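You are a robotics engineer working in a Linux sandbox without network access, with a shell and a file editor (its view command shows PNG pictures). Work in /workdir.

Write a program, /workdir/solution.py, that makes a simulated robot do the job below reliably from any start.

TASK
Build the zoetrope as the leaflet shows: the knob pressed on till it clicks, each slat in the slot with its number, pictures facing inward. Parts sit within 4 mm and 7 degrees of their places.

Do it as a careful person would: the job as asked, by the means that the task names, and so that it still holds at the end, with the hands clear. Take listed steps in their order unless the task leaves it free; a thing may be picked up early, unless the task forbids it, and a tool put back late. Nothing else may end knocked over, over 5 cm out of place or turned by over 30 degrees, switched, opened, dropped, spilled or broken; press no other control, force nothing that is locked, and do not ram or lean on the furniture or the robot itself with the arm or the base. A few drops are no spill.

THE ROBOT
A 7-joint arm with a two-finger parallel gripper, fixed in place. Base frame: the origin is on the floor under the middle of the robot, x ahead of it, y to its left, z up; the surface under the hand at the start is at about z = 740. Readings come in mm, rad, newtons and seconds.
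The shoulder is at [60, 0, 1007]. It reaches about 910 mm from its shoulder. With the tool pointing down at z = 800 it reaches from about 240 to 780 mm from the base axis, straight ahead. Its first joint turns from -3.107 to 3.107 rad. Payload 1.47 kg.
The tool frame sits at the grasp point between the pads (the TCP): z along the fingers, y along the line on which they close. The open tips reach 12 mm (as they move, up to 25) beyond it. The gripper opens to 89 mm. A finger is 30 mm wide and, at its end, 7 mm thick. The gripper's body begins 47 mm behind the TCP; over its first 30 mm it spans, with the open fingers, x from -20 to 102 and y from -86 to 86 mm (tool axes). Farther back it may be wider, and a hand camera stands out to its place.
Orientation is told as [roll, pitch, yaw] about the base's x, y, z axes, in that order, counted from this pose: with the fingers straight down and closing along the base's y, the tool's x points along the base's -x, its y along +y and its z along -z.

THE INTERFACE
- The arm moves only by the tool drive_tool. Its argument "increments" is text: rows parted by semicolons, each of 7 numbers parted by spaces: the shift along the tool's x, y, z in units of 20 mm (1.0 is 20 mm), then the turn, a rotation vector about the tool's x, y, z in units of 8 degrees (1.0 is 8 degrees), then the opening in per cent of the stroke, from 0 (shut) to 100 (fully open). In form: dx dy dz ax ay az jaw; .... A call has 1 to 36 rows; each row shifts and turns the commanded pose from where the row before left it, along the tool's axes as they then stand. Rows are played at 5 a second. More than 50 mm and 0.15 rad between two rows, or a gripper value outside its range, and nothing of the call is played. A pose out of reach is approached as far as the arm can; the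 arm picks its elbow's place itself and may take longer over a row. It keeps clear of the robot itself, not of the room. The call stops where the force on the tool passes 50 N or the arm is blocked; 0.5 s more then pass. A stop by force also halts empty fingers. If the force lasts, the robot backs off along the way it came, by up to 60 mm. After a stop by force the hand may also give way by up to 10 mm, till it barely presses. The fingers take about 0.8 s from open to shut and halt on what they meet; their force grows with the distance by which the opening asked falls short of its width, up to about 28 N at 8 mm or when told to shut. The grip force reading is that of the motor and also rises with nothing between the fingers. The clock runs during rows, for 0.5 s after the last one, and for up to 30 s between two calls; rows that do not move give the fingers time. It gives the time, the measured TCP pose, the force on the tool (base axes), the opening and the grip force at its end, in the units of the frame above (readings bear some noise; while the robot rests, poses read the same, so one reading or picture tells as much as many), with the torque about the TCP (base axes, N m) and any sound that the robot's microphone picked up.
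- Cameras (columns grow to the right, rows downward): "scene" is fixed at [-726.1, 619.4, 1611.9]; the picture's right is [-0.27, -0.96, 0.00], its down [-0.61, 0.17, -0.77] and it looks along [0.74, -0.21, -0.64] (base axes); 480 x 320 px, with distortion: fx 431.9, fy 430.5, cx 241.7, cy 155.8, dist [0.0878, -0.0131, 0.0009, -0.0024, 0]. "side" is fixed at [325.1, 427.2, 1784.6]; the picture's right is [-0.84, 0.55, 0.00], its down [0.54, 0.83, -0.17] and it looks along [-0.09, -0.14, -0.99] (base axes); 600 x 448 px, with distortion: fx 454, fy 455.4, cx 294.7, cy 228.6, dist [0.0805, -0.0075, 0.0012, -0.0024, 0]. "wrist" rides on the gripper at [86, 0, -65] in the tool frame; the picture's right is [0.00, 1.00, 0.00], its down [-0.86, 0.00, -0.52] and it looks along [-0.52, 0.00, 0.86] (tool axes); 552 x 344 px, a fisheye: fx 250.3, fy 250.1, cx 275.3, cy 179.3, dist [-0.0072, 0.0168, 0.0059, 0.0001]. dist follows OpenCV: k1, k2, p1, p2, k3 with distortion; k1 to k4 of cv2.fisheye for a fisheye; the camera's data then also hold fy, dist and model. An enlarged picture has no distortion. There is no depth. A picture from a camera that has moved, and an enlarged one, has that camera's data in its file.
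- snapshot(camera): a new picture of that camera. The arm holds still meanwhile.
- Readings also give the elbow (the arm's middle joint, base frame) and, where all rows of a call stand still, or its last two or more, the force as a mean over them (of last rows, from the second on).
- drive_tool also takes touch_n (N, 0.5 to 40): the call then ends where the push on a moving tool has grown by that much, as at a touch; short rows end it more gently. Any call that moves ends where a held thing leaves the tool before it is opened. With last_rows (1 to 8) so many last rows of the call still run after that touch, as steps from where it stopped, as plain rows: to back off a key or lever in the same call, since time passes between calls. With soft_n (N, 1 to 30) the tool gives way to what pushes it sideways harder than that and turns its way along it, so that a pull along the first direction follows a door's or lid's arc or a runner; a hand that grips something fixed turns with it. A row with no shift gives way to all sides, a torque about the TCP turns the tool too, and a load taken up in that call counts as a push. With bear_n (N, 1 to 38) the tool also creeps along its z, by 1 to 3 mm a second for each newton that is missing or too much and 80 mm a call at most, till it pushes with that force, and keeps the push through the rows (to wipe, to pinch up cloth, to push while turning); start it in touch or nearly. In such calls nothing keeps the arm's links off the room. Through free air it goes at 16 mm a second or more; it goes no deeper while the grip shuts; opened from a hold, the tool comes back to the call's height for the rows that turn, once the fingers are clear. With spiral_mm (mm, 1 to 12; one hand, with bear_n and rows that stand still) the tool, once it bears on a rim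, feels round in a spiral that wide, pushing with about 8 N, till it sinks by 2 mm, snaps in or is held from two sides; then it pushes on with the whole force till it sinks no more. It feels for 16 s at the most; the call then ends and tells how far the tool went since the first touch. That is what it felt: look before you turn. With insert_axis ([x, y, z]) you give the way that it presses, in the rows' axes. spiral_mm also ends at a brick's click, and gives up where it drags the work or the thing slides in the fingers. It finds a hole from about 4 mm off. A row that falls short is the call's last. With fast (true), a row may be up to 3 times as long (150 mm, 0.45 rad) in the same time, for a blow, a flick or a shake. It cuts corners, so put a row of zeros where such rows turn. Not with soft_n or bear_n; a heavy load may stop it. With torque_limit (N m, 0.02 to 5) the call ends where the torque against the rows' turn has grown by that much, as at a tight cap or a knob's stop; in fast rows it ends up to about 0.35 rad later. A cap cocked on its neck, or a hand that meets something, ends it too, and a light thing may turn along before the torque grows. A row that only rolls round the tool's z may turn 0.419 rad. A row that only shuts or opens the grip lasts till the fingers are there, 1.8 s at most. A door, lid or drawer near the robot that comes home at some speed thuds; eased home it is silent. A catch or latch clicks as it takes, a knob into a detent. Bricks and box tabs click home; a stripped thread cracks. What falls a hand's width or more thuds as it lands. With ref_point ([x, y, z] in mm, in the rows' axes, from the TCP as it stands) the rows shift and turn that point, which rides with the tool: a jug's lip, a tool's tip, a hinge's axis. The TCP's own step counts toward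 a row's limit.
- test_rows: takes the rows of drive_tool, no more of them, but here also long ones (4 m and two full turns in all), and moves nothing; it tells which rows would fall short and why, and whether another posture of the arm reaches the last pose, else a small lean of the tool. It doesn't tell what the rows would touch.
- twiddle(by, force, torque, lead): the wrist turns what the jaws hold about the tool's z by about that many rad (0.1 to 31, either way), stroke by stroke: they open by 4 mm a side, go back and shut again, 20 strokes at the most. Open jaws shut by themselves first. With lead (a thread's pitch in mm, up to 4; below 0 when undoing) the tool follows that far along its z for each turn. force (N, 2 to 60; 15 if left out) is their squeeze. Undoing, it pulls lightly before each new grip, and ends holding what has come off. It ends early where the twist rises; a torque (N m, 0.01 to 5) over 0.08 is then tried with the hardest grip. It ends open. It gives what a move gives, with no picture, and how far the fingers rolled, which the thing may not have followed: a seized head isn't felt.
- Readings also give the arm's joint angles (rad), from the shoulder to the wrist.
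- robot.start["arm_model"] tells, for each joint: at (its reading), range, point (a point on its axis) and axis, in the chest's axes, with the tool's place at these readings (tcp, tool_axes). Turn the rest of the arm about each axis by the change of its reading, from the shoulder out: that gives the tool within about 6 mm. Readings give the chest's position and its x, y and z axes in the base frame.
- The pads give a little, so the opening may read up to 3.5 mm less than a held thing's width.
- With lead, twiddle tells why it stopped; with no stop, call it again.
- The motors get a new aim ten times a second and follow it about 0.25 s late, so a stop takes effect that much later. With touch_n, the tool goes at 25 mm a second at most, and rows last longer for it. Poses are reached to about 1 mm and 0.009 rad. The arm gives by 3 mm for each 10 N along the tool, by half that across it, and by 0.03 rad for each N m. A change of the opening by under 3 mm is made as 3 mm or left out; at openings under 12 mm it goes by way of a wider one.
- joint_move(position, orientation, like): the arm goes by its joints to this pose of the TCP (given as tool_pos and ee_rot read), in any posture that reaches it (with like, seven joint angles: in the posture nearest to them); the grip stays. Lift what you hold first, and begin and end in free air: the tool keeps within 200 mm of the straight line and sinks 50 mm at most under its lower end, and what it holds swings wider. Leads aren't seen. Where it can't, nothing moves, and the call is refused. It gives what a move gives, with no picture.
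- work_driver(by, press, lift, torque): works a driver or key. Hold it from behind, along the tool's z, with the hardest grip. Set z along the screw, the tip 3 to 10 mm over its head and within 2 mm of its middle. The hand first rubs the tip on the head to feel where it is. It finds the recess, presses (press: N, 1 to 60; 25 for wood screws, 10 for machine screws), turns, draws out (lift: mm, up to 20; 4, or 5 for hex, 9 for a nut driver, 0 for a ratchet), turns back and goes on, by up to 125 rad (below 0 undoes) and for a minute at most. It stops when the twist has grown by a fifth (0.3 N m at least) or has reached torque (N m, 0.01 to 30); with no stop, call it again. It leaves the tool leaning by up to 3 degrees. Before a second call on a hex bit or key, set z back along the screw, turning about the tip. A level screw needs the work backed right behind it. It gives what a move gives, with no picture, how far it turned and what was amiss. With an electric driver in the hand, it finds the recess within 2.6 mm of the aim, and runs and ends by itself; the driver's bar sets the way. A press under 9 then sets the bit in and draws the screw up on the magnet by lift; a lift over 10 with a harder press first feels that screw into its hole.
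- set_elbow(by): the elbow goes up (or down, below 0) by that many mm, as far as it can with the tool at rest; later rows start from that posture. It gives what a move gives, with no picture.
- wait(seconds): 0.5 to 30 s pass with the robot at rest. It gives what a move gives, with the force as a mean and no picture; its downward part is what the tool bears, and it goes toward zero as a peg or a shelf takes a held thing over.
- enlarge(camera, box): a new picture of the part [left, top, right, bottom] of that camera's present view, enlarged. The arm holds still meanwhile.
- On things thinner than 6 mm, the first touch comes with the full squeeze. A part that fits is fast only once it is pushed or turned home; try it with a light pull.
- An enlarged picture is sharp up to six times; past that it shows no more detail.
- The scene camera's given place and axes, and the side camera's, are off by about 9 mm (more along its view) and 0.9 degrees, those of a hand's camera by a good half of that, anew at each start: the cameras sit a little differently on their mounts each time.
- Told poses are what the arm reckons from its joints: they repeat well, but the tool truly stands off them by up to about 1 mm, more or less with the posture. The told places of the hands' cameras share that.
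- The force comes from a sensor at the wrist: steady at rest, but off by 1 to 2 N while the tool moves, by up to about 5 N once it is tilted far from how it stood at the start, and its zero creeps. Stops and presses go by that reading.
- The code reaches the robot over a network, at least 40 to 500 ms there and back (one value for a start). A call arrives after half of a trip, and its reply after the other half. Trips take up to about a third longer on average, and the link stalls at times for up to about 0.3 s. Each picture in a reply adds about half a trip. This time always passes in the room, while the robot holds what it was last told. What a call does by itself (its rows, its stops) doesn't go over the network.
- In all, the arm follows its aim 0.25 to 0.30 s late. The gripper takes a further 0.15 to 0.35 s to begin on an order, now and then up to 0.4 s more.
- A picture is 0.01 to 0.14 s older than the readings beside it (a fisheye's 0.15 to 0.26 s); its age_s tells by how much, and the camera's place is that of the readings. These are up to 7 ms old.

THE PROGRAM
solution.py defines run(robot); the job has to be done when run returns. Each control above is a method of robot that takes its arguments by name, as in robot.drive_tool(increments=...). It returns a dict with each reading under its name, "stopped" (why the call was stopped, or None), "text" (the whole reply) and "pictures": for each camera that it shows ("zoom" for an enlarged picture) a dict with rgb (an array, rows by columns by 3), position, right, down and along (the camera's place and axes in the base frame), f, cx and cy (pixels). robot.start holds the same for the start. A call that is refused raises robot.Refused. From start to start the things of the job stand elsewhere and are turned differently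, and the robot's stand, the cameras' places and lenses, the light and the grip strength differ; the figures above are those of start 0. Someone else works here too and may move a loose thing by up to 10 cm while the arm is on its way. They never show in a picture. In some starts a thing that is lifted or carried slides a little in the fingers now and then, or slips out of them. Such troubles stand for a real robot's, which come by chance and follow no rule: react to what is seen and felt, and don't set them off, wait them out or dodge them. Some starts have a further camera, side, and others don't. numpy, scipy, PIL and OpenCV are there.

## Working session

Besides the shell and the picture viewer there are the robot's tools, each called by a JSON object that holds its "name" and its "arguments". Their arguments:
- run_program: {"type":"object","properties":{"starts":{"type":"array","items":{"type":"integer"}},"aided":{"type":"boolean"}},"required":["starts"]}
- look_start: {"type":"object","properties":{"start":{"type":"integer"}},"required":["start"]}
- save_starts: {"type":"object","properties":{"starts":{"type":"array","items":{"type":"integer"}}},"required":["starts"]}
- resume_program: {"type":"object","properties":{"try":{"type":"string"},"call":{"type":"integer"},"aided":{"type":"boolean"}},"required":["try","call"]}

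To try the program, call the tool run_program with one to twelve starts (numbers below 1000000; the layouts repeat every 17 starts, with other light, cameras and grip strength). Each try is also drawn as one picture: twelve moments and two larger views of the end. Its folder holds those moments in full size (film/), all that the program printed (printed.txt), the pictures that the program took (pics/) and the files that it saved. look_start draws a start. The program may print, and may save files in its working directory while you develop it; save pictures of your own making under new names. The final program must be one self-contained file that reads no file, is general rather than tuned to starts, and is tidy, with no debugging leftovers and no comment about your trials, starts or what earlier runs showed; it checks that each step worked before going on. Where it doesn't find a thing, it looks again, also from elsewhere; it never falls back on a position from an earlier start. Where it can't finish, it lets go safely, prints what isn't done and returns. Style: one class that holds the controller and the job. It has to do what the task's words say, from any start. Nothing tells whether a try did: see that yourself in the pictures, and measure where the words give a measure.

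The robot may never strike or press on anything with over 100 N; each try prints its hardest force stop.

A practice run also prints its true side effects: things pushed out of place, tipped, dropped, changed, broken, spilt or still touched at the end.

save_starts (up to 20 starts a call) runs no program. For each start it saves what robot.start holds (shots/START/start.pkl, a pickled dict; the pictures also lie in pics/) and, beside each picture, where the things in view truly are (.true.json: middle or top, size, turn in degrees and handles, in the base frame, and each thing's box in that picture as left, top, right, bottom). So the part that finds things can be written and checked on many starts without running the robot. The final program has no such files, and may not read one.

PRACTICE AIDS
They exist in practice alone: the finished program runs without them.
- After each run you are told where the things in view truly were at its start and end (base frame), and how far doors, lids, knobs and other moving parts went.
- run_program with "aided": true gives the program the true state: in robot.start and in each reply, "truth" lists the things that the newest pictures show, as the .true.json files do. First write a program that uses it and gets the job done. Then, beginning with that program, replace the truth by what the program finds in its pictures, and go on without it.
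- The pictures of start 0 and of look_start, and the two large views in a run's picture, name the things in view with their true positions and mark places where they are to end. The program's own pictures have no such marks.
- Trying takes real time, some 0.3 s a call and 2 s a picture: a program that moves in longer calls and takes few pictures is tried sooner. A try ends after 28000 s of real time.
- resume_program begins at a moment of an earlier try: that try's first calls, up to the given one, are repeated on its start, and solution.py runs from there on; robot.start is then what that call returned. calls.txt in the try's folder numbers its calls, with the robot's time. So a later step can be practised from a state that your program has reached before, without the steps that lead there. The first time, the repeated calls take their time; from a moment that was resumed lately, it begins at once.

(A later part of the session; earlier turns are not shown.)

View /workdir/v/m.png

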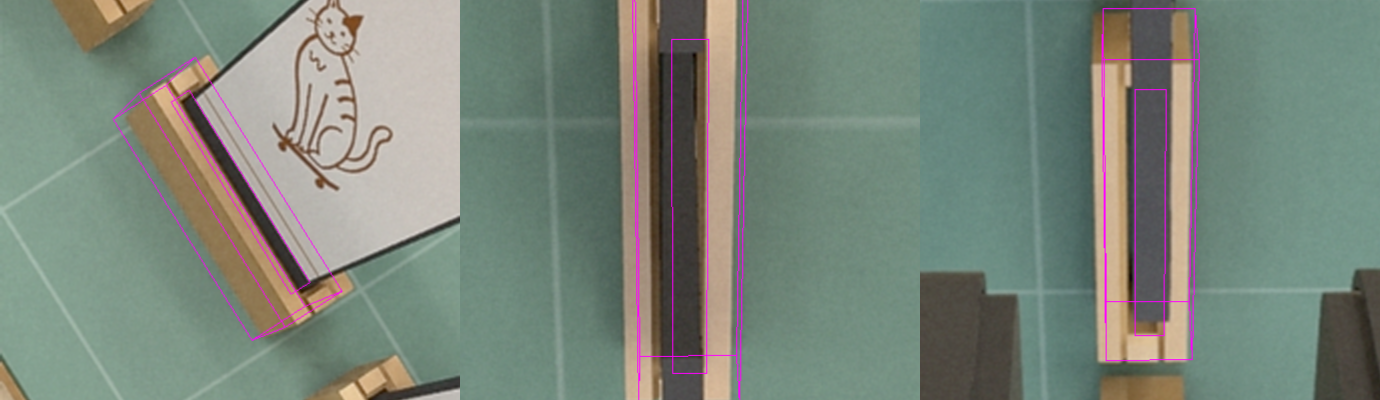

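```bash
cd /workdir && ls && wc -l src/*.py && cat build.sh ed.py nt.sh && cat src/a_head.py
```

```text
H.pkl
M.pkl
__pycache__
build.sh
cal2.py
cal8.py
core0.py
devlib.py
dv.py
ed.py
geo.py
h8.npy
handfit.py
lib.py
m1.py
m2.py
m3.py
mont.py
nt.sh
pics
runs
shots
solution.py
src
src_bak_0
start0
state.pkl
state.py
t1.py
t2.py
t3.py
t4.py
t5.py
tags.py
ttc.npy
v
   599 src/a_head.py
    83 src/b_arm.py
   225 src/c_class.py
   636 src/d_job.py
    17 src/x_collect.py
    34 src/x_drop.py
    16 src/x_exp.py
     2 src/x_full.py
     2 src/y_state.py
    34 src/z_dev.py
  1648 total
#!/bin/bash
cd /workdir; cat src/a_head.py src/b_arm.py src/c_class.py $(ls src/d_*.py 2>/dev/null) > lib.py; cat lib.py src/z_dev.py $([ -n "$2" ] && echo src/y_state.py) src/$1.py > solution.py; python3 -m py_compile solution.py
s=path=None
def edit(p):
    global s,path
    if path: save()
    path='/workdir/src/'+p; s=open(path).read()
def save(): open(path,'w').write(s)
def rep(a,b,new):
    global s
    i=s.index(a); j=s.index(b,i); s=s[:i]+new+s[j:]
def sub(a,b):
    global s
    assert a in s,a; s=s.replace(a,b)
#!/bin/bash
# nt.sh RUN [grep -v pattern]
for d in runs/$1*; do echo "== $d"; grep -Ev "${2:-slat face|^\[[0-9]+\] (loose|part|grasp)}" $d/notes.txt | cut -c1-${3:-170}; done
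"""Builds the zoetrope: collar, bearing, turntable, weight, sleeve, knob, twelve slats.

Lengths are in mm and angles in rad. A pose is a 4 x 4 matrix in the base frame. Every
thing is measured by fitting its outline to enlarged pictures of the wrist camera.
"""
from itertools import product
from types import SimpleNamespace

import cv2
import numpy as np
from scipy.ndimage import gaussian_filter, maximum_filter, median_filter
from scipy.optimize import least_squares, linear_sum_assignment
from scipy.spatial.transform import Rotation

UP = np.array([0., 0., 1.])
DEGREE = np.pi / 180

# The robot
SHOULDER = np.array([60., 0., 1007.])
ARM_LENGTH, WRIST_BACK, WRIST_OFFSET = 641, 247, 76
HEADING_LIMIT = 152 * DEGREE
FINGERS_DOWN = np.diag([-1., 1., -1.])
STROKE = 88.8

# The kit. A round thing is a list of cylinders (radius, bottom, top) about its own z,
# and of further circles (radius, height) that show on its faces.
TABLE_LEVEL, MAT_THICKNESS = 740, 9
BORE, FILLET = 4.3, 1.4
SPINDLE_TOP, BOSS_TOP = 117, 33.7
ROUND = {
    'collar': ([(11, -5, 5)], [(BORE, -5), (BORE, 5)]),
    'bearing': ([(13, -4.5, 4.5)], [(r, h) for r in (BORE, 7, 10.5) for h in (-4.5, 4.5)]),
    'weight': ([(22, -5, 5)], [(BORE, -5), (BORE, 5)]),
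    'sleeve': ([(9, -7, 7)], [(BORE, -7), (BORE, 7)]),
    'knob': ([(9, -17.5, -4.5), (12.95, -4.5, 4.4)], [(BORE, -17.5)]),
    'turntable': ([(15, -17, 7)], [(BORE, 7)]),
    'base': ([(60, 0, 9.5), (4, BOSS_TOP, SPINDLE_TOP - 2)], [(13, BOSS_TOP), (3, SPINDLE_TOP)]),
}
FLOOR, RIM = -17, -3.6
BULK = {'turntable': [(93.5, -22, RIM)], 'base': [(40, 0, 17), (19, 0, BOSS_TOP)]}
SLOT_RADIUS, SLOT_EDGES, NUMBER_RADIUS = 85, (78.1, 81.5, 88.5, 91.8), 64
STACK = ['collar', 'bearing', 'turntable', 'weight', 'sleeve', 'knob']
SMALL_PARTS = [name for name in STACK if name != 'turntable']
SLAT = np.array([40., 3., 80.])
PICTURE_SIDE, PICTURE_BOTTOM, PICTURE_TOP = 19, -24.5, 39
SLATS = [f'slat {number}' for number in range(1, 13)]
SLAT_ORDER = [f'slat {number}' for number in (1, 2, 3, 4, 5, 6, 12, 11, 10, 9, 8, 7)]

# The handling
GAP, HOVER, LEAST_LEAN, ELBOW_ROOM = 13, 46, -25 * DEGREE, 135
SLAT_OPENING, SLAT_OVERLAP, SLAT_HOVER, SLAT_ASIDE = 14, 19, 100, 25


class Unfinished(Exception):
    """A step that could not be done."""


class Dropped(Exception):
    """The held thing has left the fingers."""


# Geometry

def unit(vectors):
    return vectors / (np.linalg.norm(vectors, axis=-1, keepdims=True) + 1e-12)


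def wrap(angle):
    return (angle + np.pi) % (2 * np.pi) - np.pi


def bearing_of(vector):
    return np.arctan2(vector[1], vector[0])


def level(angle):
    return np.array([np.cos(angle), np.sin(angle), 0.])


def turn(vector):
    return Rotation.from_rotvec(vector).as_matrix()


def turn_vector(matrix):
    return Rotation.from_matrix(matrix).as_rotvec()


def pose(position=(0, 0, 0), rotation=np.eye(3)):
    matrix = np.eye(4)
    matrix[:3, :3], matrix[:3, 3] = rotation, position
    return matrix


def inverse(frame):
    return np.linalg.inv(frame)


def raised(frame, height):
    return pose(height * UP) @ frame


def carry(frame, points):
    return np.asarray(points) @ frame[:3, :3].T + frame[:3, 3]


def tilt_of(frame):
    return np.arccos(np.clip(frame[2, 2], -1, 1))


def distance(first, second):
    return np.linalg.norm(first[:3, 3] - second[:3, 3])


def grid(*axes):
    return np.stack(np.meshgrid(*axes, indexing='ij'), -1).reshape(-1, len(axes)).astype(float)


# Pictures

def camera_frame(picture):
    left, _, right = np.linalg.svd(np.c_[picture['right'], picture['down'], picture['along']])
    return pose(picture['position'], left @ right)


def make_view(picture, mount=np.eye(4)):
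    """A picture with the pose of its camera, corrected by the mount's error."""
    told = camera_frame(picture)
    rgb, f, cx, cy = (picture[key] for key in ('rgb', 'f', 'cx', 'cy'))
    if np.any(picture.get('dist', 0)):
        lens = np.array([[f, 0, cx], [0, picture['fy'], cy], [0, 0, 1]])
        rgb = cv2.undistort(rgb, lens, np.array(picture['dist'], float))
    return SimpleNamespace(rgb=rgb, told=told, frame=told @ mount, f=f, centre=np.array([cx, cy]), cache={})


def project(view, points):
    local = (np.asarray(points) - view.frame[:3, 3]) @ view.frame[:3, :3]
    return view.centre + view.f * local[..., :2] / np.maximum(local[..., 2:], 1)


def on_level(view, pixels, height):
    rays = np.c_[(pixels - view.centre) / view.f, np.ones(len(pixels))] @ view.frame[:3, :3].T
    return view.frame[:3, 3] + rays * ((height - view.frame[2, 3]) / rays[:, 2:])


def within(view, pixels, margin=3):
    return ((pixels > margin) & (pixels < np.array(view.rgb.shape[1::-1]) - 1 - margin)).all(-1)


def pixels_per_mm(view, point):
    return view.f / max((point - view.frame[:3, 3]) @ view.frame[:3, 2], 1)


def flatten(view, plane, width, height, scale):
    """What the view shows of the plane's x and y, with its origin in the middle and y upward."""
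    rows, columns = np.mgrid[:round(height * scale) + 1, :round(width * scale) + 1] / scale
    local = np.stack([columns - width / 2, height / 2 - rows, 0 * rows], -1)
    pixels = project(view, carry(plane, local)).astype(np.float32)
    image = cv2.remap(view.rgb, pixels, None, cv2.INTER_LINEAR, borderMode=cv2.BORDER_REPLICATE)
    return image, within(view, pixels), local


def is_green(rgb):
    red, green, blue = np.moveaxis(cv2.GaussianBlur(rgb, (0, 0), 1) + 4., -1, 0)
    return (green > 1.13 * red) & (green > .93 * blue) & (green > 30)


def is_red(rgb):
    red, green, blue = np.moveaxis(rgb + 4., -1, 0)
    return (red > 1.25 * green) & (red > 1.15 * blue) & (green < 1.15 * blue + 8)


def blobs(mask, opening):
    """The mask's patches, largest first, each as its pixels."""
    mask = cv2.morphologyEx(mask.astype(np.uint8), cv2.MORPH_OPEN, np.ones((opening, opening)))
    count, labels, stats, _ = cv2.connectedComponentsWithStats(mask)
    order = sorted(range(1, count), key=lambda label: -stats[label, cv2.CC_STAT_AREA])
    return [np.argwhere(labels == label)[:, ::-1] for label in order[:8]]


def smoothed(view):
    if 'smooth' not in view.cache:
        view.cache['smooth'] = cv2.GaussianBlur(16 * np.sqrt(view.rgb + np.float32(6)), (0, 0), 1)
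    return view.cache['smooth']


def edge_field(view, blur):
    """Per pixel a complex number: its size tells how clear an edge is, its angle twice the normal's."""
    blur = round(max(blur, .6) * 2) / 2
    if blur not in view.cache:
        dy, dx = np.gradient(smoothed(view), axis=(0, 1))
        energy = (dx * dx + dy * dy).sum(2)
        field = ((dx + 1j * dy) ** 2).sum(2) / (energy + 4 + 6 * np.median(energy))
        view.cache[blur] = gaussian_filter(field.astype(np.complex64), blur)
    return view.cache[blur]


# Outlines

def round_outline(name, eye):
    """Points and tangents of the edges that an eye sees of a round thing, in the thing's frame."""
    cylinders, circles = ROUND[name]
    circles = [circle for circle in circles if abs(eye[2] - circle[1]) > .25 * np.linalg.norm(eye)]
    rims = [(radius, height) for radius, *ends in cylinders for height in ends]
    points, tangents = [], []
    for radius, height in circles + (rims[:-1] if name in ('knob', 'base') else rims):
        angles = np.linspace(0, 2 * np.pi, int(min(12 + 2 * radius, 90)), endpoint=False)
        points.append(np.c_[radius * np.cos(angles), radius * np.sin(angles), 0 * angles + height])
        tangents.append(np.c_[-np.sin(angles), np.cos(angles), 0 * angles])
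    slope = np.hypot(*eye[:2]) / np.linalg.norm(eye)
    for (radius, bottom, top), side in product(cylinders, (-1, 1)):
        angle = bearing_of(eye) + side * np.arccos(min(radius / (np.hypot(*eye[:2]) + 1e-9), 1))
        heights = np.linspace(bottom, top, int(min((top - bottom) * slope / 1.8, 16)) + 2)[1:-1]
        points.append(radius * level(angle) + np.outer(heights, UP))
        tangents.append(np.outer(np.ones_like(heights), UP))
    if name == 'turntable':
        for angle in np.arange(12) * np.pi / 6:
            points.append(grid(SLOT_EDGES, np.linspace(-17, 17, 6), [RIM]) @ turn(angle * UP).T)
            tangents.append(np.tile(level(angle + np.pi / 2), (len(points[-1]), 1)))
    points, tangents = np.vstack(points), np.vstack(tangents)
    rays = unit(eye - points) + 1e-9
    flat = (rays[:, :2] ** 2).sum(1)
    nearest = -(points[:, :2] * rays[:, :2]).sum(1) / flat
    seen = np.ones(len(points), bool)
    for radius, bottom, top in cylinders + BULK.get(name, []):
        square = nearest ** 2 - ((points[:, :2] ** 2).sum(1) - (radius - .02) ** 2) / flat
        chord = np.sqrt(np.maximum(square, 0))
        ends = (np.array([[bottom], [top]]) - points[:, 2]) / rays[:, 2]
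        enters = np.maximum(np.maximum(nearest - chord, ends.min(0)), 0)
        seen &= np.minimum(nearest + chord, ends.max(0)) - enters < .05
    for (radius, _, top), (wider, *_) in zip(cylinders, cylinders[1:]):
        if wider > radius:
            seen &= (points[:, 2] != top) | (np.hypot(*points[:, :2].T) > radius + .1)
    edges = [(points[seen], tangents[seen])] + ([rounded_rim(*rims[-1], eye)] if name == 'knob' else [])
    return map(np.vstack, zip(*edges))


def rounded_rim(radius, height, eye):
    """The same for the skyline of a rounded upper rim."""
    radial = np.array([level(angle) for angle in np.arange(36) * np.pi / 18])
    centres, tangents = (radius - FILLET) * radial + (height - FILLET) * UP, np.cross(UP, radial)
    normals = unit(np.cross(tangents, eye - centres))
    normals *= np.sign((normals * (radial + UP)).sum(1, keepdims=True))
    seen = np.minimum(normals[:, 2], (normals * radial).sum(1)) > -.15
    return (centres + FILLET * normals)[seen], tangents[seen]


def slat_outline(name, eye):
    """The same for a slat, or for its nearer side alone: x along its width, y out of its back, z up."""
    edges, corners = [], []
    if name == 'slat side':
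        corners = SLAT / 2 * [(np.sign(eye[0]), *signs) for signs in ((-1, -1), (-1, 1), (1, 1), (1, -1))]
    else:
        for axis, signs in product(range(3), product((-1, 1), repeat=2)):
            others = [other for other in range(3) if other != axis]
            faces = sum(sign * eye[other] > SLAT[other] / 2 for sign, other in zip(signs, others))
            if faces == 1 or faces == 2 and axis == 1:
                ends = np.outer([-1, 1], SLAT / 2)
                ends[:, others] = signs * SLAT[others] / 2
                edges.append(ends)
        if eye[1] < -.2 * np.linalg.norm(eye):
            corners = np.array([[PICTURE_SIDE * side, -SLAT[1] / 2, height] for side, height in
                                ((-1, PICTURE_BOTTOM), (-1, PICTURE_TOP), (1, PICTURE_TOP), (1, PICTURE_BOTTOM))])
    points, tangents = [], []
    for first, last in edges + list(zip(corners, np.roll(corners, 1, 0))):
        count = int(np.clip(np.linalg.norm(last - first) / 3, 4, 20))
        points.append(first + np.outer((np.arange(count) + .5) / count, last - first))
        tangents.append(np.tile(unit(last - first), (count, 1)))
    return np.vstack(points), np.vstack(tangents)


def outline(name, frame, view, keep=None):
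    """A thing's visible edges: their points, pixels and normals in the picture."""
    eye = (view.frame[:3, 3] - frame[:3, 3]) @ frame[:3, :3]
    points, tangents = (round_outline if name in ROUND else slat_outline)(name, eye)
    points, tangents = carry(frame, points), tangents @ frame[:3, :3].T
    if keep:
        kept = keep(points, view)
        points, tangents = points[kept], tangents[kept]
    pixels = project(view, points)
    return points, pixels, unit(project(view, points + .01 * tangents) - pixels)[:, ::-1] * [1, -1]


def support(name, frame, views, shifts=np.zeros((1, 3)), slack=0., keep=None):
    """How well the pictures' edges bear out a thing's outline (1 at best), for each shift of it."""
    total, count = np.zeros(len(shifts)), np.zeros(len(shifts))
    centre = frame[:3, 3]
    for view in views:
        _, pixels, normals = outline(name, frame, view, keep)
        field = edge_field(view, slack * pixels_per_mm(view, centre))
        pixels = pixels + (project(view, centre + shifts) - project(view, centre))[:, None]
        shown = within(view, pixels)
        columns, rows = np.moveaxis(np.rint(pixels * shown[..., None]).astype(int), -1, 0)
        directions = (normals @ [1, -1j]) ** 2
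        sectors = np.rint(np.angle(directions) * 3 / np.pi).astype(int) % 6
        weights = 1 / (np.bincount(sectors)[sectors] + 5)
        total += ((field[rows, columns] * directions).real * shown) @ weights
        count += np.maximum(shown @ weights, .3 * weights.sum())
    return total / np.maximum(count, .1)


def edge_offsets(view, pixels, normals, reach):
    """How far along each normal the best edge lies, and a weight for it."""
    steps = np.arange(-reach - 1, reach + 1.1, .5)
    where = (pixels[:, None] + steps[:, None] * normals[:, None]).astype(np.float32)
    profile = cv2.remap(smoothed(view), where, None, cv2.INTER_CUBIC, borderMode=cv2.BORDER_REPLICATE)
    slope, steps = np.linalg.norm(profile[:, 2:] - profile[:, :-2], axis=2), steps[1:-1]
    before, middle, after = slope[:, :-2], slope[:, 1:-1], slope[:, 2:]
    merit = middle * (middle >= np.maximum(before, after)) / (1 + 2 * (steps[1:-1] / reach) ** 2)
    best = np.arange(len(pixels)), merit.argmax(1)
    fraction = (before - after)[best] / ((before - 2 * middle + after)[best] - 1e-6) / 4
    weights = merit[best] ** 2 / (merit[best] ** 2 + 6) * within(view, pixels)
    return steps[1:-1][best[1]] + np.clip(fraction, -.25, .25), weights


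def fit(name, frame, views, spread, reaches=(2, 1.5, 1, .7, .5, .5), keep=None, mount=None):
    """Moves a thing's outline onto the edges. spread: how far it may shift and turn, in its own axes.

    Given a mount, the camera's mount is fitted too, in place.
    """
    start = frame
    stiffness = np.r_[np.square(spread) ** -1., np.full(6, 1e12 if mount is None else 1e-3)]
    for reach in reaches:
        rows, offsets, weights, bounds = [], [], [], []
        for view in views:
            points, pixels, normals = outline(name, frame, view, keep)
            if not within(view, pixels).any():
                continue
            window = max(reach * pixels_per_mm(view, frame[:3, 3]), 2)
            offset, weight = edge_offsets(view, pixels, normals, window)
            seen, own = carry(inverse(view.frame), points), carry(inverse(frame), points)
            slope = np.c_[normals * view.f, -(normals * (pixels - view.centre)).sum(1)] / seen[:, 2:]
            own_slope = slope @ view.frame[:3, :3].T @ frame[:3, :3]
            rows.append(np.c_[own_slope, np.cross(own, own_slope), -slope, -np.cross(seen, slope)])
            offsets.append(offset)
            weights.append(weight)
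            bounds.append(np.full(len(offset), max(window / 4, .6)))
        if not rows:
            break
        rows, offsets, weights, bounds = map(np.concatenate, (rows, offsets, weights, bounds))
        back = inverse(frame) @ start
        pull = stiffness * np.r_[back[:3, 3], turn_vector(back[:3, :3]), np.zeros(6)]
        step = np.zeros(12)
        for scale in (3, 2, 1, 1, 1):
            weighted = rows.T * weights / (1 + ((offsets - rows @ step) / (scale * bounds)) ** 2)
            step = np.linalg.solve(weighted @ rows + np.diag(stiffness), weighted @ offsets + pull)
        frame = frame @ pose(step[:3], turn(step[3:6]))
        if mount is not None:
            mount[:] = mount @ pose(step[6:9], turn(step[9:]))
            for view in views:
                view.frame = view.told @ mount
    return frame


# Finding things

def find_mat(views, height):
    """The green mat's pose (x away from the robot) and half size."""
    points = []
    for view in views:
        patches = blobs(is_green(view.rgb), 3)
        for patch in patches:
            if len(patch) > .1 * len(patches[0]) and len(patch) > 300:
                points.append(on_level(view, patch, height)[:, :2])
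    if not points:
        return None
    centre, size, angle = cv2.minAreaRect(np.vstack(points).astype(np.float32))
    outward = level(angle * DEGREE + (np.pi / 2 if size[0] > size[1] else 0))
    outward *= np.sign(outward[:2] @ (centre - SHOULDER[:2]))
    mat = pose([*centre, height], turn(bearing_of(outward) * UP))
    local = (np.vstack(points) - centre) @ mat[:2, :2]
    sides = []
    for axis in (0, 1):
        bands = np.rint(local[:, 1 - axis] / 15)
        strips = [local[bands == band, axis] for band in np.unique(bands)]
        sides.append([np.percentile([strip.min() for strip in strips], 30),
                      np.percentile([strip.max() for strip in strips], 70)])
    return mat @ pose([*np.mean(sides, 1), 0]), np.diff(sides)[:, 0] / 2


def fit_mount(base, views, mount):
    """Fits the base and, in place, the camera's mount: first to the red patch's rim, then to all edges."""
    rims = [cv2.convexHull(blobs(is_red(view.rgb), 5)[0])[:, 0] for view in views]

    def misfit(values):
        mount[:] = pose(values[2:5], turn(values[5:] / 100))
        errors = [values[5:], values[2:5] / 20]
        for view, rim in zip(views, rims):
            view.frame = view.told @ mount
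            points = on_level(view, rim[within(view, rim)], base[2, 3] + 7)
            errors.append(np.linalg.norm(points[:, :2] - values[:2], axis=1) - 60.5)
        return np.concatenate(errors)

    values = least_squares(misfit, np.r_[base[:2, 3], np.zeros(6)], loss='soft_l1').x
    misfit(values)
    return fit('base', pose([*values[:2], base[2, 3]]), views, [9, 9, 9, 1e-4, 1e-4, 1e-4],
               (4, 3, 3, 2, 2, 1.5, 1, .7, .7), mount=mount)


def standing_out(view, plane, half):
    """Places on the plane that differ from their surroundings both along and across it."""
    image, shown, local = flatten(view, plane, *(2 * half), .5)
    lab = cv2.cvtColor(image, cv2.COLOR_RGB2LAB) * np.float32([.6, 1.5, 1.5])
    contrast = np.min([np.linalg.norm(lab - median_filter(lab, size), axis=2)
                       for size in ((55, 1, 1), (1, 55, 1))], 0)
    contrast = np.minimum(contrast, 35) * shown * np.where(is_green(image), .25, 1)
    found = []
    for size in (2.2, 6):
        strength = gaussian_filter(contrast, size)
        peaks = (strength == maximum_filter(strength, 11)) & (strength > 8)
        found += zip(strength[peaks], carry(plane, local[peaks]))
    return found


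def attitudes(name):
    """The ways in which a round part may lie."""
    found = []
    for tilt in range(0, 181 if name == 'knob' else 91, 15):
        count = max(round(18 * np.sin(tilt * DEGREE)), 1)
        sweep = np.pi if tilt == 90 and name != 'knob' else 2 * np.pi
        found += [turn(level(angle) * tilt * DEGREE) for angle in np.arange(count) * sweep / count]
    return found


def depth_of(name, rotation):
    """How far a thing reaches below its origin."""
    if name not in ROUND:
        return np.abs(rotation[2]) @ SLAT / 2
    upright = rotation[2, 2]
    return max(radius * np.sqrt(max(1 - upright ** 2, 0)) - end * upright
               for radius, *ends in ROUND[name][0] + BULK.get(name, []) for end in ends)


def colour_of(name, frame, views):
    """The median colour of a round part in each view."""
    radius, bottom, top = ROUND[name][0][-1]
    rings = [(radius + BORE) / 2 * level(angle) + height * UP
             for angle, height in grid(np.arange(24) * np.pi / 12, np.linspace(bottom, top, 3))]
    colours = []
    for view in views:
        pixels = project(view, carry(frame, rings))
        columns, rows = np.rint(pixels[within(view, pixels)]).astype(int).T
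        if len(rows):
            colours.append(np.median(view.rgb[rows, columns], 0))
    return colours


def colour_fits(name, colour):
    """Whether a part can show this colour, under any light."""
    red, green, blue = colour + 6
    if name == 'knob':
        return red > 1.12 * green and red > 1.08 * blue and green < 1.2 * blue
    if name == 'sleeve':
        return blue > 1.15 * green and blue > 1.3 * red
    if name == 'weight':
        return blue < .8 * min(red, green) and red < 1.6 * green or green > 200
    spread = max(red, green, blue) / min(red, green, blue)
    return spread < 1.5 and (name == 'bearing' or green > 90)


def search_part(name, place, views, levels, reach=8):
    """The best fit of a round part near a place, and its support."""
    steps = span(reach, 1.6)
    shifts = grid(steps, steps, levels)
    trials = []
    for rotation in attitudes(name):
        frame = pose([*place[:2], depth_of(name, rotation)], rotation)
        centre = pose(shifts.mean(0)) @ frame
        scores = support(name, centre, views, shifts - shifts.mean(0), slack=.8)
        trials.append((scores.max(), pose(shifts[scores.argmax()]) @ frame))
    trials.sort(key=lambda trial: -trial[0])
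    fits = [fit(name, frame, views, [1, 1, 1, .1, .1, 1e-4]) for _, frame in trials[:4]]
    scores = [support(name, frame, views)[0] for frame in fits]
    return max(scores), fits[int(np.argmax(scores))]


def settle(name, frame, views, spread, steps, keep=None):
    """Fits a thing that may be off its pose by the steps along its own axes. Gives the support too."""
    shifts = grid(*steps) @ frame[:3, :3].T
    scores = support(name, frame, views, shifts, .6, keep)
    fits = [fit(name, start, views, spread, (1.2, 1, .7, .5, .5), keep)
            for start in (frame, pose(shifts[scores.argmax()]) @ frame)]
    scores = [support(name, frame, views, keep=keep)[0] for frame in fits]
    return max(scores), fits[int(np.argmax(scores))]


def span(reach, step=1.):
    return np.arange(-reach, reach + step / 2, step)


def showing(views, point, margin=12):
    return [view for view in views if within(view, project(view, point), margin)]


def scan_slats(views, mat, half):
    """Poses of upright slats on the mat with their support, the clearest first."""
    greens = [is_green(view.rgb) for view in views]

    def upper(points, _view):
        return points[:, 2] > mat[2, 3] + 30

    def hides_mat(frame):
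        hidden = [0]
        for view, green in zip(views, greens):
            pixels = project(view, carry(frame, grid(span(15, 10), [0], span(30, 10))))
            columns, rows = np.rint(pixels[within(view, pixels)]).astype(int).T
            hidden += list(~green[rows, columns])
        return np.mean(hidden) ** 2

    steps = np.arange(-21, 21, 1.5)
    shifts = grid(steps, steps, [0]) @ mat[:3, :3].T
    trials = []
    for tile in grid(*(np.arange(21 - size, size + 20, 42) for size in half), [SLAT[2] / 2]):
        frame = pose(carry(mat, tile), mat[:3, :3] @ turn(-np.pi / 2 * UP))
        scores = support('slat', frame, showing(views, frame[:3, 3] + 35 * UP), shifts, .8, upper)
        frame = pose(shifts[scores.argmax()]) @ frame
        trials.append((scores.max() * hides_mat(frame), frame))
    fits = []
    for _, frame in sorted(trials, key=lambda trial: -trial[0])[:50]:
        score, frame = settle('slat', frame, showing(views, frame[:3, 3] + 35 * UP), [2, 2, .5, .01, .003, .02],
                              (span(12), span(3), [0]), upper)
        fits.append((score * hides_mat(frame), frame))
    found = []
    for score, frame in sorted(fits, key=lambda trial: -trial[0]):
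        if all(distance(frame, other) > 45 for _, other in found):
            found.append((score, frame))
    return found


def rough_turntable(views, mat, half):
    """Where a dark disc of the turntable's size lies, and in which view it shows best."""
    disc = cv2.circle(np.zeros((113, 113), np.float32), (56, 56), 55, -1, -1)
    cv2.circle(disc, (56, 56), 47, 1, -1)
    best, place = .45, None
    for view in views:
        plane = raised(mat, 12)
        image, shown, local = flatten(view, plane, *(2 * half + 160), .5)
        dark = (~is_green(image) & (np.ptp(image, axis=2) < 30) & (image.max(2) < 150) & shown).astype(np.float32)
        scores = cv2.filter2D(dark, -1, disc / (disc > 0).sum(), borderType=cv2.BORDER_CONSTANT)
        scores *= (np.abs(local[..., :2]) < half).all(2)
        if scores.max() > best:
            best, place = scores.max(), carry(plane, local.reshape(-1, 3)[scores.argmax()])
    return None if place is None else pose([*place[:2], mat[2, 3] + depth_of('turntable', np.eye(3))])


def slot_frame(number):
    """A seated slat's pose in the turntable's frame, whose x points at slot 1."""
    angle = (1 - number) * np.pi / 6
    return pose(SLOT_RADIUS * level(angle) + (FLOOR + SLAT[2] / 2) * UP, turn((angle - np.pi / 2) * UP))


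def strokes(grey):
    """The thin bright lines of a picture with 4 pixels a mm, from 0 to 1."""
    lines = cv2.morphologyEx(np.float32(grey), cv2.MORPH_TOPHAT, np.ones((17, 17)))
    return np.clip(lines / max(np.percentile(lines, 97), 1) * 1.4 - .4, 0, 1)


def number_band(view, table):
    """The turntable's ring of numbers, unrolled clockwise from its x at a quarter degree a column."""
    radii, angles = np.meshgrid(NUMBER_RADIUS + np.arange(36, -37, -1) / 4, np.arange(1440) * -DEGREE / 4, indexing='ij')
    local = np.stack([radii * np.cos(angles), radii * np.sin(angles), 0 * radii + FLOOR], -1)
    pixels = project(view, carry(table, local)).astype(np.float32)
    return strokes(cv2.remap(view.rgb, pixels, None, cv2.INTER_LINEAR).min(2))


def turn_to_numbers(view, table, band=None):
    """Turns a turntable's pose so that its x points at the 1: by a known band, or by the wide 10, 11, 12."""
    seen = number_band(view, table)
    if band is not None:
        spectrum = (np.fft.rfft(seen) * np.fft.rfft(band).conj()).sum(0)
        return table @ pose(rotation=turn(-np.fft.irfft(spectrum).argmax() * DEGREE / 4 * UP))
    ink = seen.sum(0)
    first = round(-np.angle(np.fft.rfft(ink)[12]) / 12 / DEGREE * 4)
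    widths = np.roll(ink, 60 - first).reshape(12, 120) @ np.linspace(-1, 1, 120) ** 2
    first += 120 * np.argmax(sum(np.roll(widths, back) for back in (1, 2, 3)))
    return table @ pose(rotation=turn(-first * DEGREE / 4 * UP))


def glyph(ink):
    """A number's strokes, cut out and brought to one height."""
    count, labels, stats, _ = cv2.connectedComponentsWithStats((ink > .35).astype(np.uint8))
    if count < 2:
        return np.zeros((24, 44), np.float32)
    tall = 1 + np.flatnonzero(stats[1:, cv2.CC_STAT_HEIGHT] > .7 * stats[1:, cv2.CC_STAT_HEIGHT].max())
    left, top, width, height = cv2.boundingRect(np.isin(labels, tall).astype(np.uint8))
    scale = height / 20
    cut = np.array([[scale, 0, left + (width - 1) / 2 - 21.5 * scale], [0, scale, top + (height - 1) / 2 - 11.5 * scale]])
    image = cv2.warpAffine(cv2.GaussianBlur(ink, (0, 0), scale), cut, (44, 24), flags=cv2.WARP_INVERSE_MAP | cv2.INTER_LINEAR)
    return (image - image.mean()) / (np.linalg.norm(image - image.mean()) + 1e-6)


def table_glyphs(view, table):
    planes = [table @ slot_frame(number) @ pose([0, NUMBER_RADIUS - SLOT_RADIUS, -SLAT[2] / 2]) for number in range(1, 13)]
    return [glyph(strokes(flatten(view, plane, 23, 17, 4)[0].min(2))) for plane in planes]


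def slat_glyph(view, slat):
    """The number in the upper part of a slat's picture."""
    plane = slat @ pose([5, -SLAT[1] / 2, 28.5], turn([np.pi / 2, 0, 0]))
    return glyph(strokes(-60 * np.log(flatten(view, plane, 25, 18, 4)[0].max(2) + 10.)))
```

```bash
cd /workdir && cat src/b_arm.py src/c_class.py
```

```text
# The arm and the gripper

def tool_pose(position, heading, lean=0.):
    """Fingers down and the camera toward the heading, then the fingers swung toward it by lean."""
    return pose(position, turn((heading + np.pi) * UP) @ FINGERS_DOWN @ turn([0, lean, 0]))


def to_polar(tool):
    """Radius, azimuth, height, swing and heading: paths in these keep the last joint in its range."""
    offset = tool[:3, 3] - SHOULDER
    azimuth = bearing_of(offset)
    rotation = turn(-azimuth * UP) @ tool[:3, :3]
    swing = unit(np.cross(rotation[:, 2], UP)) * np.arccos(np.clip(-rotation[2, 2], -1, 1))
    heading = bearing_of(turn(-swing) @ rotation[:, 0])
    return np.r_[np.hypot(*offset[:2]), azimuth, tool[2, 3], swing[:2], heading]


def from_polar(polar):
    radius, azimuth, height, *swing, heading = polar
    rotation = turn(azimuth * UP) @ turn([*swing, 0]) @ tool_pose((0, 0, 0), heading)[:3, :3]
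    return pose(SHOULDER * [1, 1, 0] + radius * level(azimuth) + height * UP, rotation)


def reachable(tool, spare=0):
    wrist = tool[:3, 3] - WRIST_BACK * tool[:3, 2] - SHOULDER
    x, y, z = wrist @ tool[:3, :3]
    return (np.hypot(z, np.hypot(x, y) - WRIST_OFFSET) < ARM_LENGTH - spare
            and abs(np.arctan2(y, x)) < HEADING_LIMIT and abs(to_polar(tool)[5]) < HEADING_LIMIT
            and np.hypot(*wrist[:2]) > 215 and np.hypot(*(tool[:3, 3] - SHOULDER)[:2]) > 200)


def fingertips(opening):
    """How far the tips stand beyond the TCP."""
    return np.sqrt(55 ** 2 - (opening / 2 - 8.9) ** 2) - 30


def hand_points(opening, closed=None):
    """Points over the gripper's underside in the tool's frame, from an opening down to a closed one."""
    closed = opening if closed is None else closed
    tips = max(fingertips(opening), fingertips(closed))
    points = [grid(np.linspace(-20, 102, 16), np.linspace(-86, 86, 22), [-47]),
              grid([102], np.linspace(-48, 48, 13), [-65, -85, -105])]
    for side in (-1, 1):
        points.append(grid(np.linspace(-16, 16, 7), side * np.linspace(closed / 2, opening / 2 + 7, 4), [tips]))
        for back, thickness in ((12, 8), (21, 14), (30, 20), (40, 31), (50, 42)):
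            across = side * (opening / 2 + np.linspace(0, thickness, 4))
            points.append(grid(np.linspace(-18, 18, 5), across, [tips - back]))
    for back in (77, 110, 150, 200):
        points.append([55 * level(angle) - back * UP for angle in np.arange(36) * np.pi / 18])
    return np.vstack(points)


def pieces_of(name):
    """Points round each convex piece of a thing, in its own frame."""
    if name not in ROUND:
        return [grid(*(np.linspace(-size / 2, size / 2, count) for size, count in zip(SLAT, (5, 2, 9))))]
    cylinders = ROUND[name][0] + BULK.get(name, [])
    return [np.array([radius * level(angle) + height * UP for height in ends
                      for angle in np.linspace(0, 2 * np.pi, int(radius) + 8)]) for radius, *ends in cylinders]


def width_of(name):
    return 2 * ROUND[name][0][-1][0] if name in ROUND else SLAT[1]


def between_pads(hold, name):
    """A thing's pose in the tool's frame once the pads have centred and squared it."""
    if name in ROUND:
        square = np.cross(hold[:3, 2], unit(hold[:3, 2] * [1, 0, 1]))
    else:
        square = np.cross(hold[:3, 1], [0, np.sign(hold[1, 1]), 0])
    return pose(hold[:3, 3] * [1, 0, 1], turn(square) @ hold[:3, :3])


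def slat_grip(side, lean):
    """The tool's pose in a slat's frame when it holds it by its upper end."""
    return tool_pose((SLAT[2] / 2 - SLAT_OVERLAP) * UP, side, lean) @ pose(-fingertips(SLAT[1]) * UP)


def reading_pose(reading):
    return pose(reading['tool_pos'], Rotation.from_euler('xyz', reading['ee_rot']).as_matrix() @ FINGERS_DOWN)


class ZoetropeBuilder:
    """The controller and the job."""

    def __init__(self, robot):
        self.robot = robot
        self.reading = robot.start
        self.tool = reading_pose(robot.start)
        self.opening = STROKE
        self.lens = robot.start['pictures']['wrist']
        self.told_camera = inverse(self.tool) @ camera_frame(self.lens)
        self.mount = np.eye(4)
        self.mat = self.mat_half = None
        self.things = {}
        self.held = self.hold = None
        self.band = self.glyphs = None
        self.holders = []
        self.done = []

    # Moving

    def drive(self, frames=(), rest=2, pace=45, **options):
        """Plays straight moves through the frames. Tells whether the arm got to the end."""
        rows, last = [], self.tool
        for frame in frames:
            step = inverse(last) @ frame
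            shift, spin = step[:3, 3], turn_vector(step[:3, :3])
            count = int(max(np.linalg.norm(shift) / pace, np.linalg.norm(spin) / .14)) + 1
            rows += [np.r_[shift @ turn(spin * row / count) / 20, spin / DEGREE / 8] / count for row in range(count)]
            last = frame
        jaw = np.clip(100 * self.opening / STROKE, 0, 100)
        rows = [' '.join(f'{value:.5f}' for value in (*row, jaw)) for row in rows + [np.zeros(6)] * rest]
        for first in range(0, len(rows), 36):
            self.reading = self.robot.drive_tool(increments=';'.join(rows[first:first + 36]), **options)
            if self.held and ('left the tool' in self.reading['text']
                              or self.reading['opening'] < max(width_of(self.held) - 7, 1)):
                self.tool = reading_pose(self.reading)
                self.things[self.held] = self.tool @ self.hold
                self.held = None
                raise Dropped
            if self.reading['stopped'] or 'out of reach' in self.reading['text']:
                self.tool = reading_pose(self.reading)
                return False
        self.tool = last
        return True

    def descend(self, height, pace, touch, slack=0., tries=1):
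        """Goes straight down, and on after a touch that leaves it short. Tells whether it came within the slack."""
        for _ in range(tries):
            if self.drive([raised(self.tool, height - self.tool[2, 3])], pace=pace, touch_n=touch):
                return True
            self.note('touch', self.tool[2, 3] - height)
            if self.tool[2, 3] < height + slack:
                return True
        return False

    def set_opening(self, opening):
        self.opening = opening
        self.drive(rest=4)

    def ground(self, points):
        """The level of the mat or the table under the points."""
        on_mat = (np.abs(carry(inverse(self.mat), points)[..., :2]) < self.mat_half).all(-1)
        return self.mat[2, 3] - MAT_THICKNESS * ~on_mat

    def relief(self, margin, without=()):
        """A function that gives the height of what stands under points, all things widened by the margin."""
        cell, extent = 2, 700
        into_mat = inverse(self.mat)
        outward, along = np.mgrid[-extent:extent:cell, -extent:extent:cell]
        on_mat = (abs(outward) < self.mat_half[0] + 2) & (abs(along) < self.mat_half[1] + 2)
        leaflet = np.minimum((outward - self.mat_half[0] - 35 + margin) * 1.45, 230)
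        heights = np.maximum(MAT_THICKNESS * on_mat, leaflet) + self.mat[2, 3] - MAT_THICKNESS
        for name, frame in self.things.items():
            if name in without or name == self.held:
                continue
            for points in pieces_of(name):
                points = carry(frame, points)
                cells = (carry(into_mat, points)[:, 1::-1] + extent) / cell
                hull = cv2.convexHull(np.rint(cells).astype(np.int32))
                mask = cv2.fillConvexPoly(np.zeros(heights.shape, np.uint8), hull, 1)
                cv2.polylines(mask, [hull], True, 1, max(round(2 * margin / cell), 1))
                heights[(mask > 0) & (heights < points[:, 2].max())] = points[:, 2].max()

        def under(points):
            cells = np.rint((carry(into_mat, points)[:, :2] + extent) / cell).astype(int)
            return heights[tuple(np.clip(cells, 0, len(heights) - 1).T)]
        return under

    @staticmethod
    def clearance(tool, points, under):
        points = carry(tool, points)
        return (points[:, 2] - under(points)).min()

    @staticmethod
    def in_sight(point, eye, under):
        ray = point + np.outer(np.arange(2, 150, 3), unit(eye - point))
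        return (ray[:, 2] > under(ray))[:int(np.linalg.norm(eye - point) / 3)].all()

    def travel(self, goal, near=3):
        """Goes to a pose over everything that is in the way."""
        points = hand_points(self.opening)
        if self.held:
            points = np.vstack([points, carry(self.hold, np.vstack(pieces_of(self.held)))])
        under = self.relief(20)
        for attempt in range(4):
            if attempt == 2:
                self.take_posture()
            first = to_polar(self.tool)
            change = to_polar(goal) - first
            sweep = abs(change[1]) + abs(change[5]) + np.hypot(*change[3:5])
            count = int(max(np.hypot(change[0], change[1] * first[0]) / 38, sweep / .13)) + 1
            frames = [from_polar(first + change * step / count) for step in range(count + 1)]
            lifts = np.array([max(18 - self.clearance(frame, points, under), 0) for frame in frames])
            lifts = np.minimum(np.maximum.accumulate(lifts), np.maximum.accumulate(lifts[::-1])[::-1])
            path = [raised(frame, lift) for frame, lift in zip(frames, lifts)]
            self.drive(path[int(lifts[0] < 1):] + [goal] * int(lifts[-1] > 0), rest=3)
            error = inverse(self.tool) @ reading_pose(self.reading)
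            shift, spin = error[:3, 3], turn_vector(error[:3, :3])
            share = .6 if np.linalg.norm(np.r_[shift, 150 * spin]) < 2 else 1
            self.tool = self.tool @ pose(share * shift, turn(share * spin))
            if distance(self.tool, goal) < near:
                return
        raise Unfinished('the arm cannot get to a pose that it needs')

    def take_posture(self):
        """Brings the arm to its elbow-up posture, high over the table."""
        height = self.mat[2, 3] + 290
        if self.tool[2, 3] < height - 60:
            self.drive([raised(self.tool, height - 40 - self.tool[2, 3])])
        for azimuth, radius in product((self.tool, self.mat), (420, 360)):
            azimuth = bearing_of(azimuth[:3, 3] - SHOULDER)
            goal = from_polar([radius, azimuth, height, 0, 0, 0])
            angles = Rotation.from_matrix(goal[:3, :3] @ FINGERS_DOWN).as_euler('xyz')
            try:
                self.reading = self.robot.joint_move(position=goal[:3, 3].tolist(), orientation=angles.tolist(),
                                                     like=[azimuth, -.3, 0, 2.1, 0, 1.3, 0])
            except self.robot.Refused:
                continue
            self.tool = reading_pose(self.reading) if self.reading['stopped'] else goal
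            self.note('posture', np.array(self.reading['joint angles']))
            return

    def mind_posture(self):
        """The shoulder's joints drift against each other; this brings them back before one meets its end."""
        angles = self.reading['joint angles']
        if max(abs(angles[0] - bearing_of(self.tool[:3, 3] - SHOULDER)), abs(angles[2])) > .9:
            self.take_posture()

    # Looking

    def look(self, target, radius):
        """An enlarged picture of a ball round the target, from where the hand is."""
        local = carry(inverse(self.tool @ self.told_camera @ self.mount), target)
        angle = np.arctan2(np.hypot(*local[:2]), local[2])
        middle = np.array([self.lens['cx'], self.lens['cy']]) + self.lens['f'] * angle * unit(local[:2])
        half = max(self.lens['f'] * np.arctan(radius / np.linalg.norm(local)), 40)
        size = np.array(self.lens['rgb'].shape[1::-1])
        box = np.r_[np.clip(middle - half, 0, size - 40), np.clip(middle + half, 40, size)]
        reply = self.robot.enlarge(camera='wrist', box=[int(value) for value in box])
        return make_view(reply['pictures']['zoom'], self.mount)

    def look_from(self, eye, target, radius):
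        """Takes the camera as near to the eye as it can, with the target clear of the fingers, and looks."""
        camera = self.told_camera @ self.mount
        points, under = hand_points(self.opening), self.relief(20)
        now, radial = to_polar(self.tool), level(bearing_of(eye - SHOULDER))
        options = []
        for away, up in ((0, 0), (-30, 0), (30, 0), (0, 40), (-70, 0), (70, 0), (-40, 70), (-130, 40)):
            place = eye + away * radial + up * UP
            width = np.arctan(radius / np.linalg.norm(target - place))
            for heading, lean in product(np.arange(-150, 151, 15) * DEGREE, np.array([0, 15, 30, 42]) * DEGREE):
                tool = tool_pose(place, bearing_of(radial) + heading, lean) @ pose(-camera[:3, 3])
                x, y, z = carry(inverse(tool @ camera), target)
                misfit = (max(abs(np.arctan2(x, z)) + width - 50 * DEGREE, 0)
                          + max(abs(np.arctan2(y, z) + 12 * DEGREE) + width - 27 * DEGREE, 0))
                if reachable(tool, 5) and self.clearance(tool, points, under) > 18:
                    change = to_polar(tool) - now
                    motion = abs(change[5]) + 2 * np.hypot(*change[3:5])
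                    options.append((25 * misfit + motion + np.hypot(away, up) / 12, tool))
            if options and min(cost for cost, _ in options) < 2.5:
                break
        if not options:
            raise Unfinished('no place for the camera')
        self.travel(min(options, key=lambda option: option[0])[1], near=60)
        return self.look(target, radius)

    def find_mat_roughly(self):
        """Finds the mat with the fixed cameras."""
        for camera in ('scene', 'side'):
            picture = self.robot.start['pictures'].get(camera)
            if picture:
                found = find_mat([make_view(picture)], TABLE_LEVEL + MAT_THICKNESS)
                if found:
                    self.mat, self.mat_half = found
                    return
        raise Unfinished('the mat is not in sight')

    def find_base_roughly(self):
        for along in (0, 200, -200):
            target = carry(self.mat, [0, along, 0])
            view = self.look_from(target + 360 * UP, target, 190)
            for patch in blobs(is_red(view.rgb), 5):
                points = on_level(view, patch, self.mat[2, 3] + 9)[:, :2].astype(np.float32)
                centre, radius = cv2.minEnclosingCircle(points)
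                if 50 < radius < 75 and cv2.contourArea(cv2.convexHull(points)) > 2.3 * radius ** 2:
                    return pose([*centre, self.mat[2, 3]])
        raise Unfinished('the base is not in sight')

    def calibrate(self):
        """Measures the base and the camera's mount together, from several sides."""
        base = self.things['base'] = self.find_base_roughly()
        tip = carry(base, SPINDLE_TOP * UP)
        views = []
        for heading, lean, spot in ((-110, 0, (0, 0, 62)), (0, 0, (65, -65, 70)), (0, 0, (65, 65, 70)),
                                    (0, 32, (10, 0, 70)), (0, 0, (0, 0, 62)), (110, 0, (0, 0, 62))):
            tool = tool_pose(tip, bearing_of(tip - SHOULDER) + heading * DEGREE, lean * DEGREE) @ pose(-np.array(spot))
            while not reachable(tool) and np.linalg.norm(tool[:3, 3] - tip) < 200:
                tool = pose(-10 * level(bearing_of(tip - SHOULDER))) @ tool
            self.travel(tool)
            views.append(self.look(carry(base, 45 * UP), 85))
        self.things['base'] = fit_mount(base, views, self.mount)
        self.note('cal', self.things['base'][:3, 3], self.mount[:3, 3], support('base', self.things['base'], views))
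        return support('base', self.things['base'], views)[0] > .65
```

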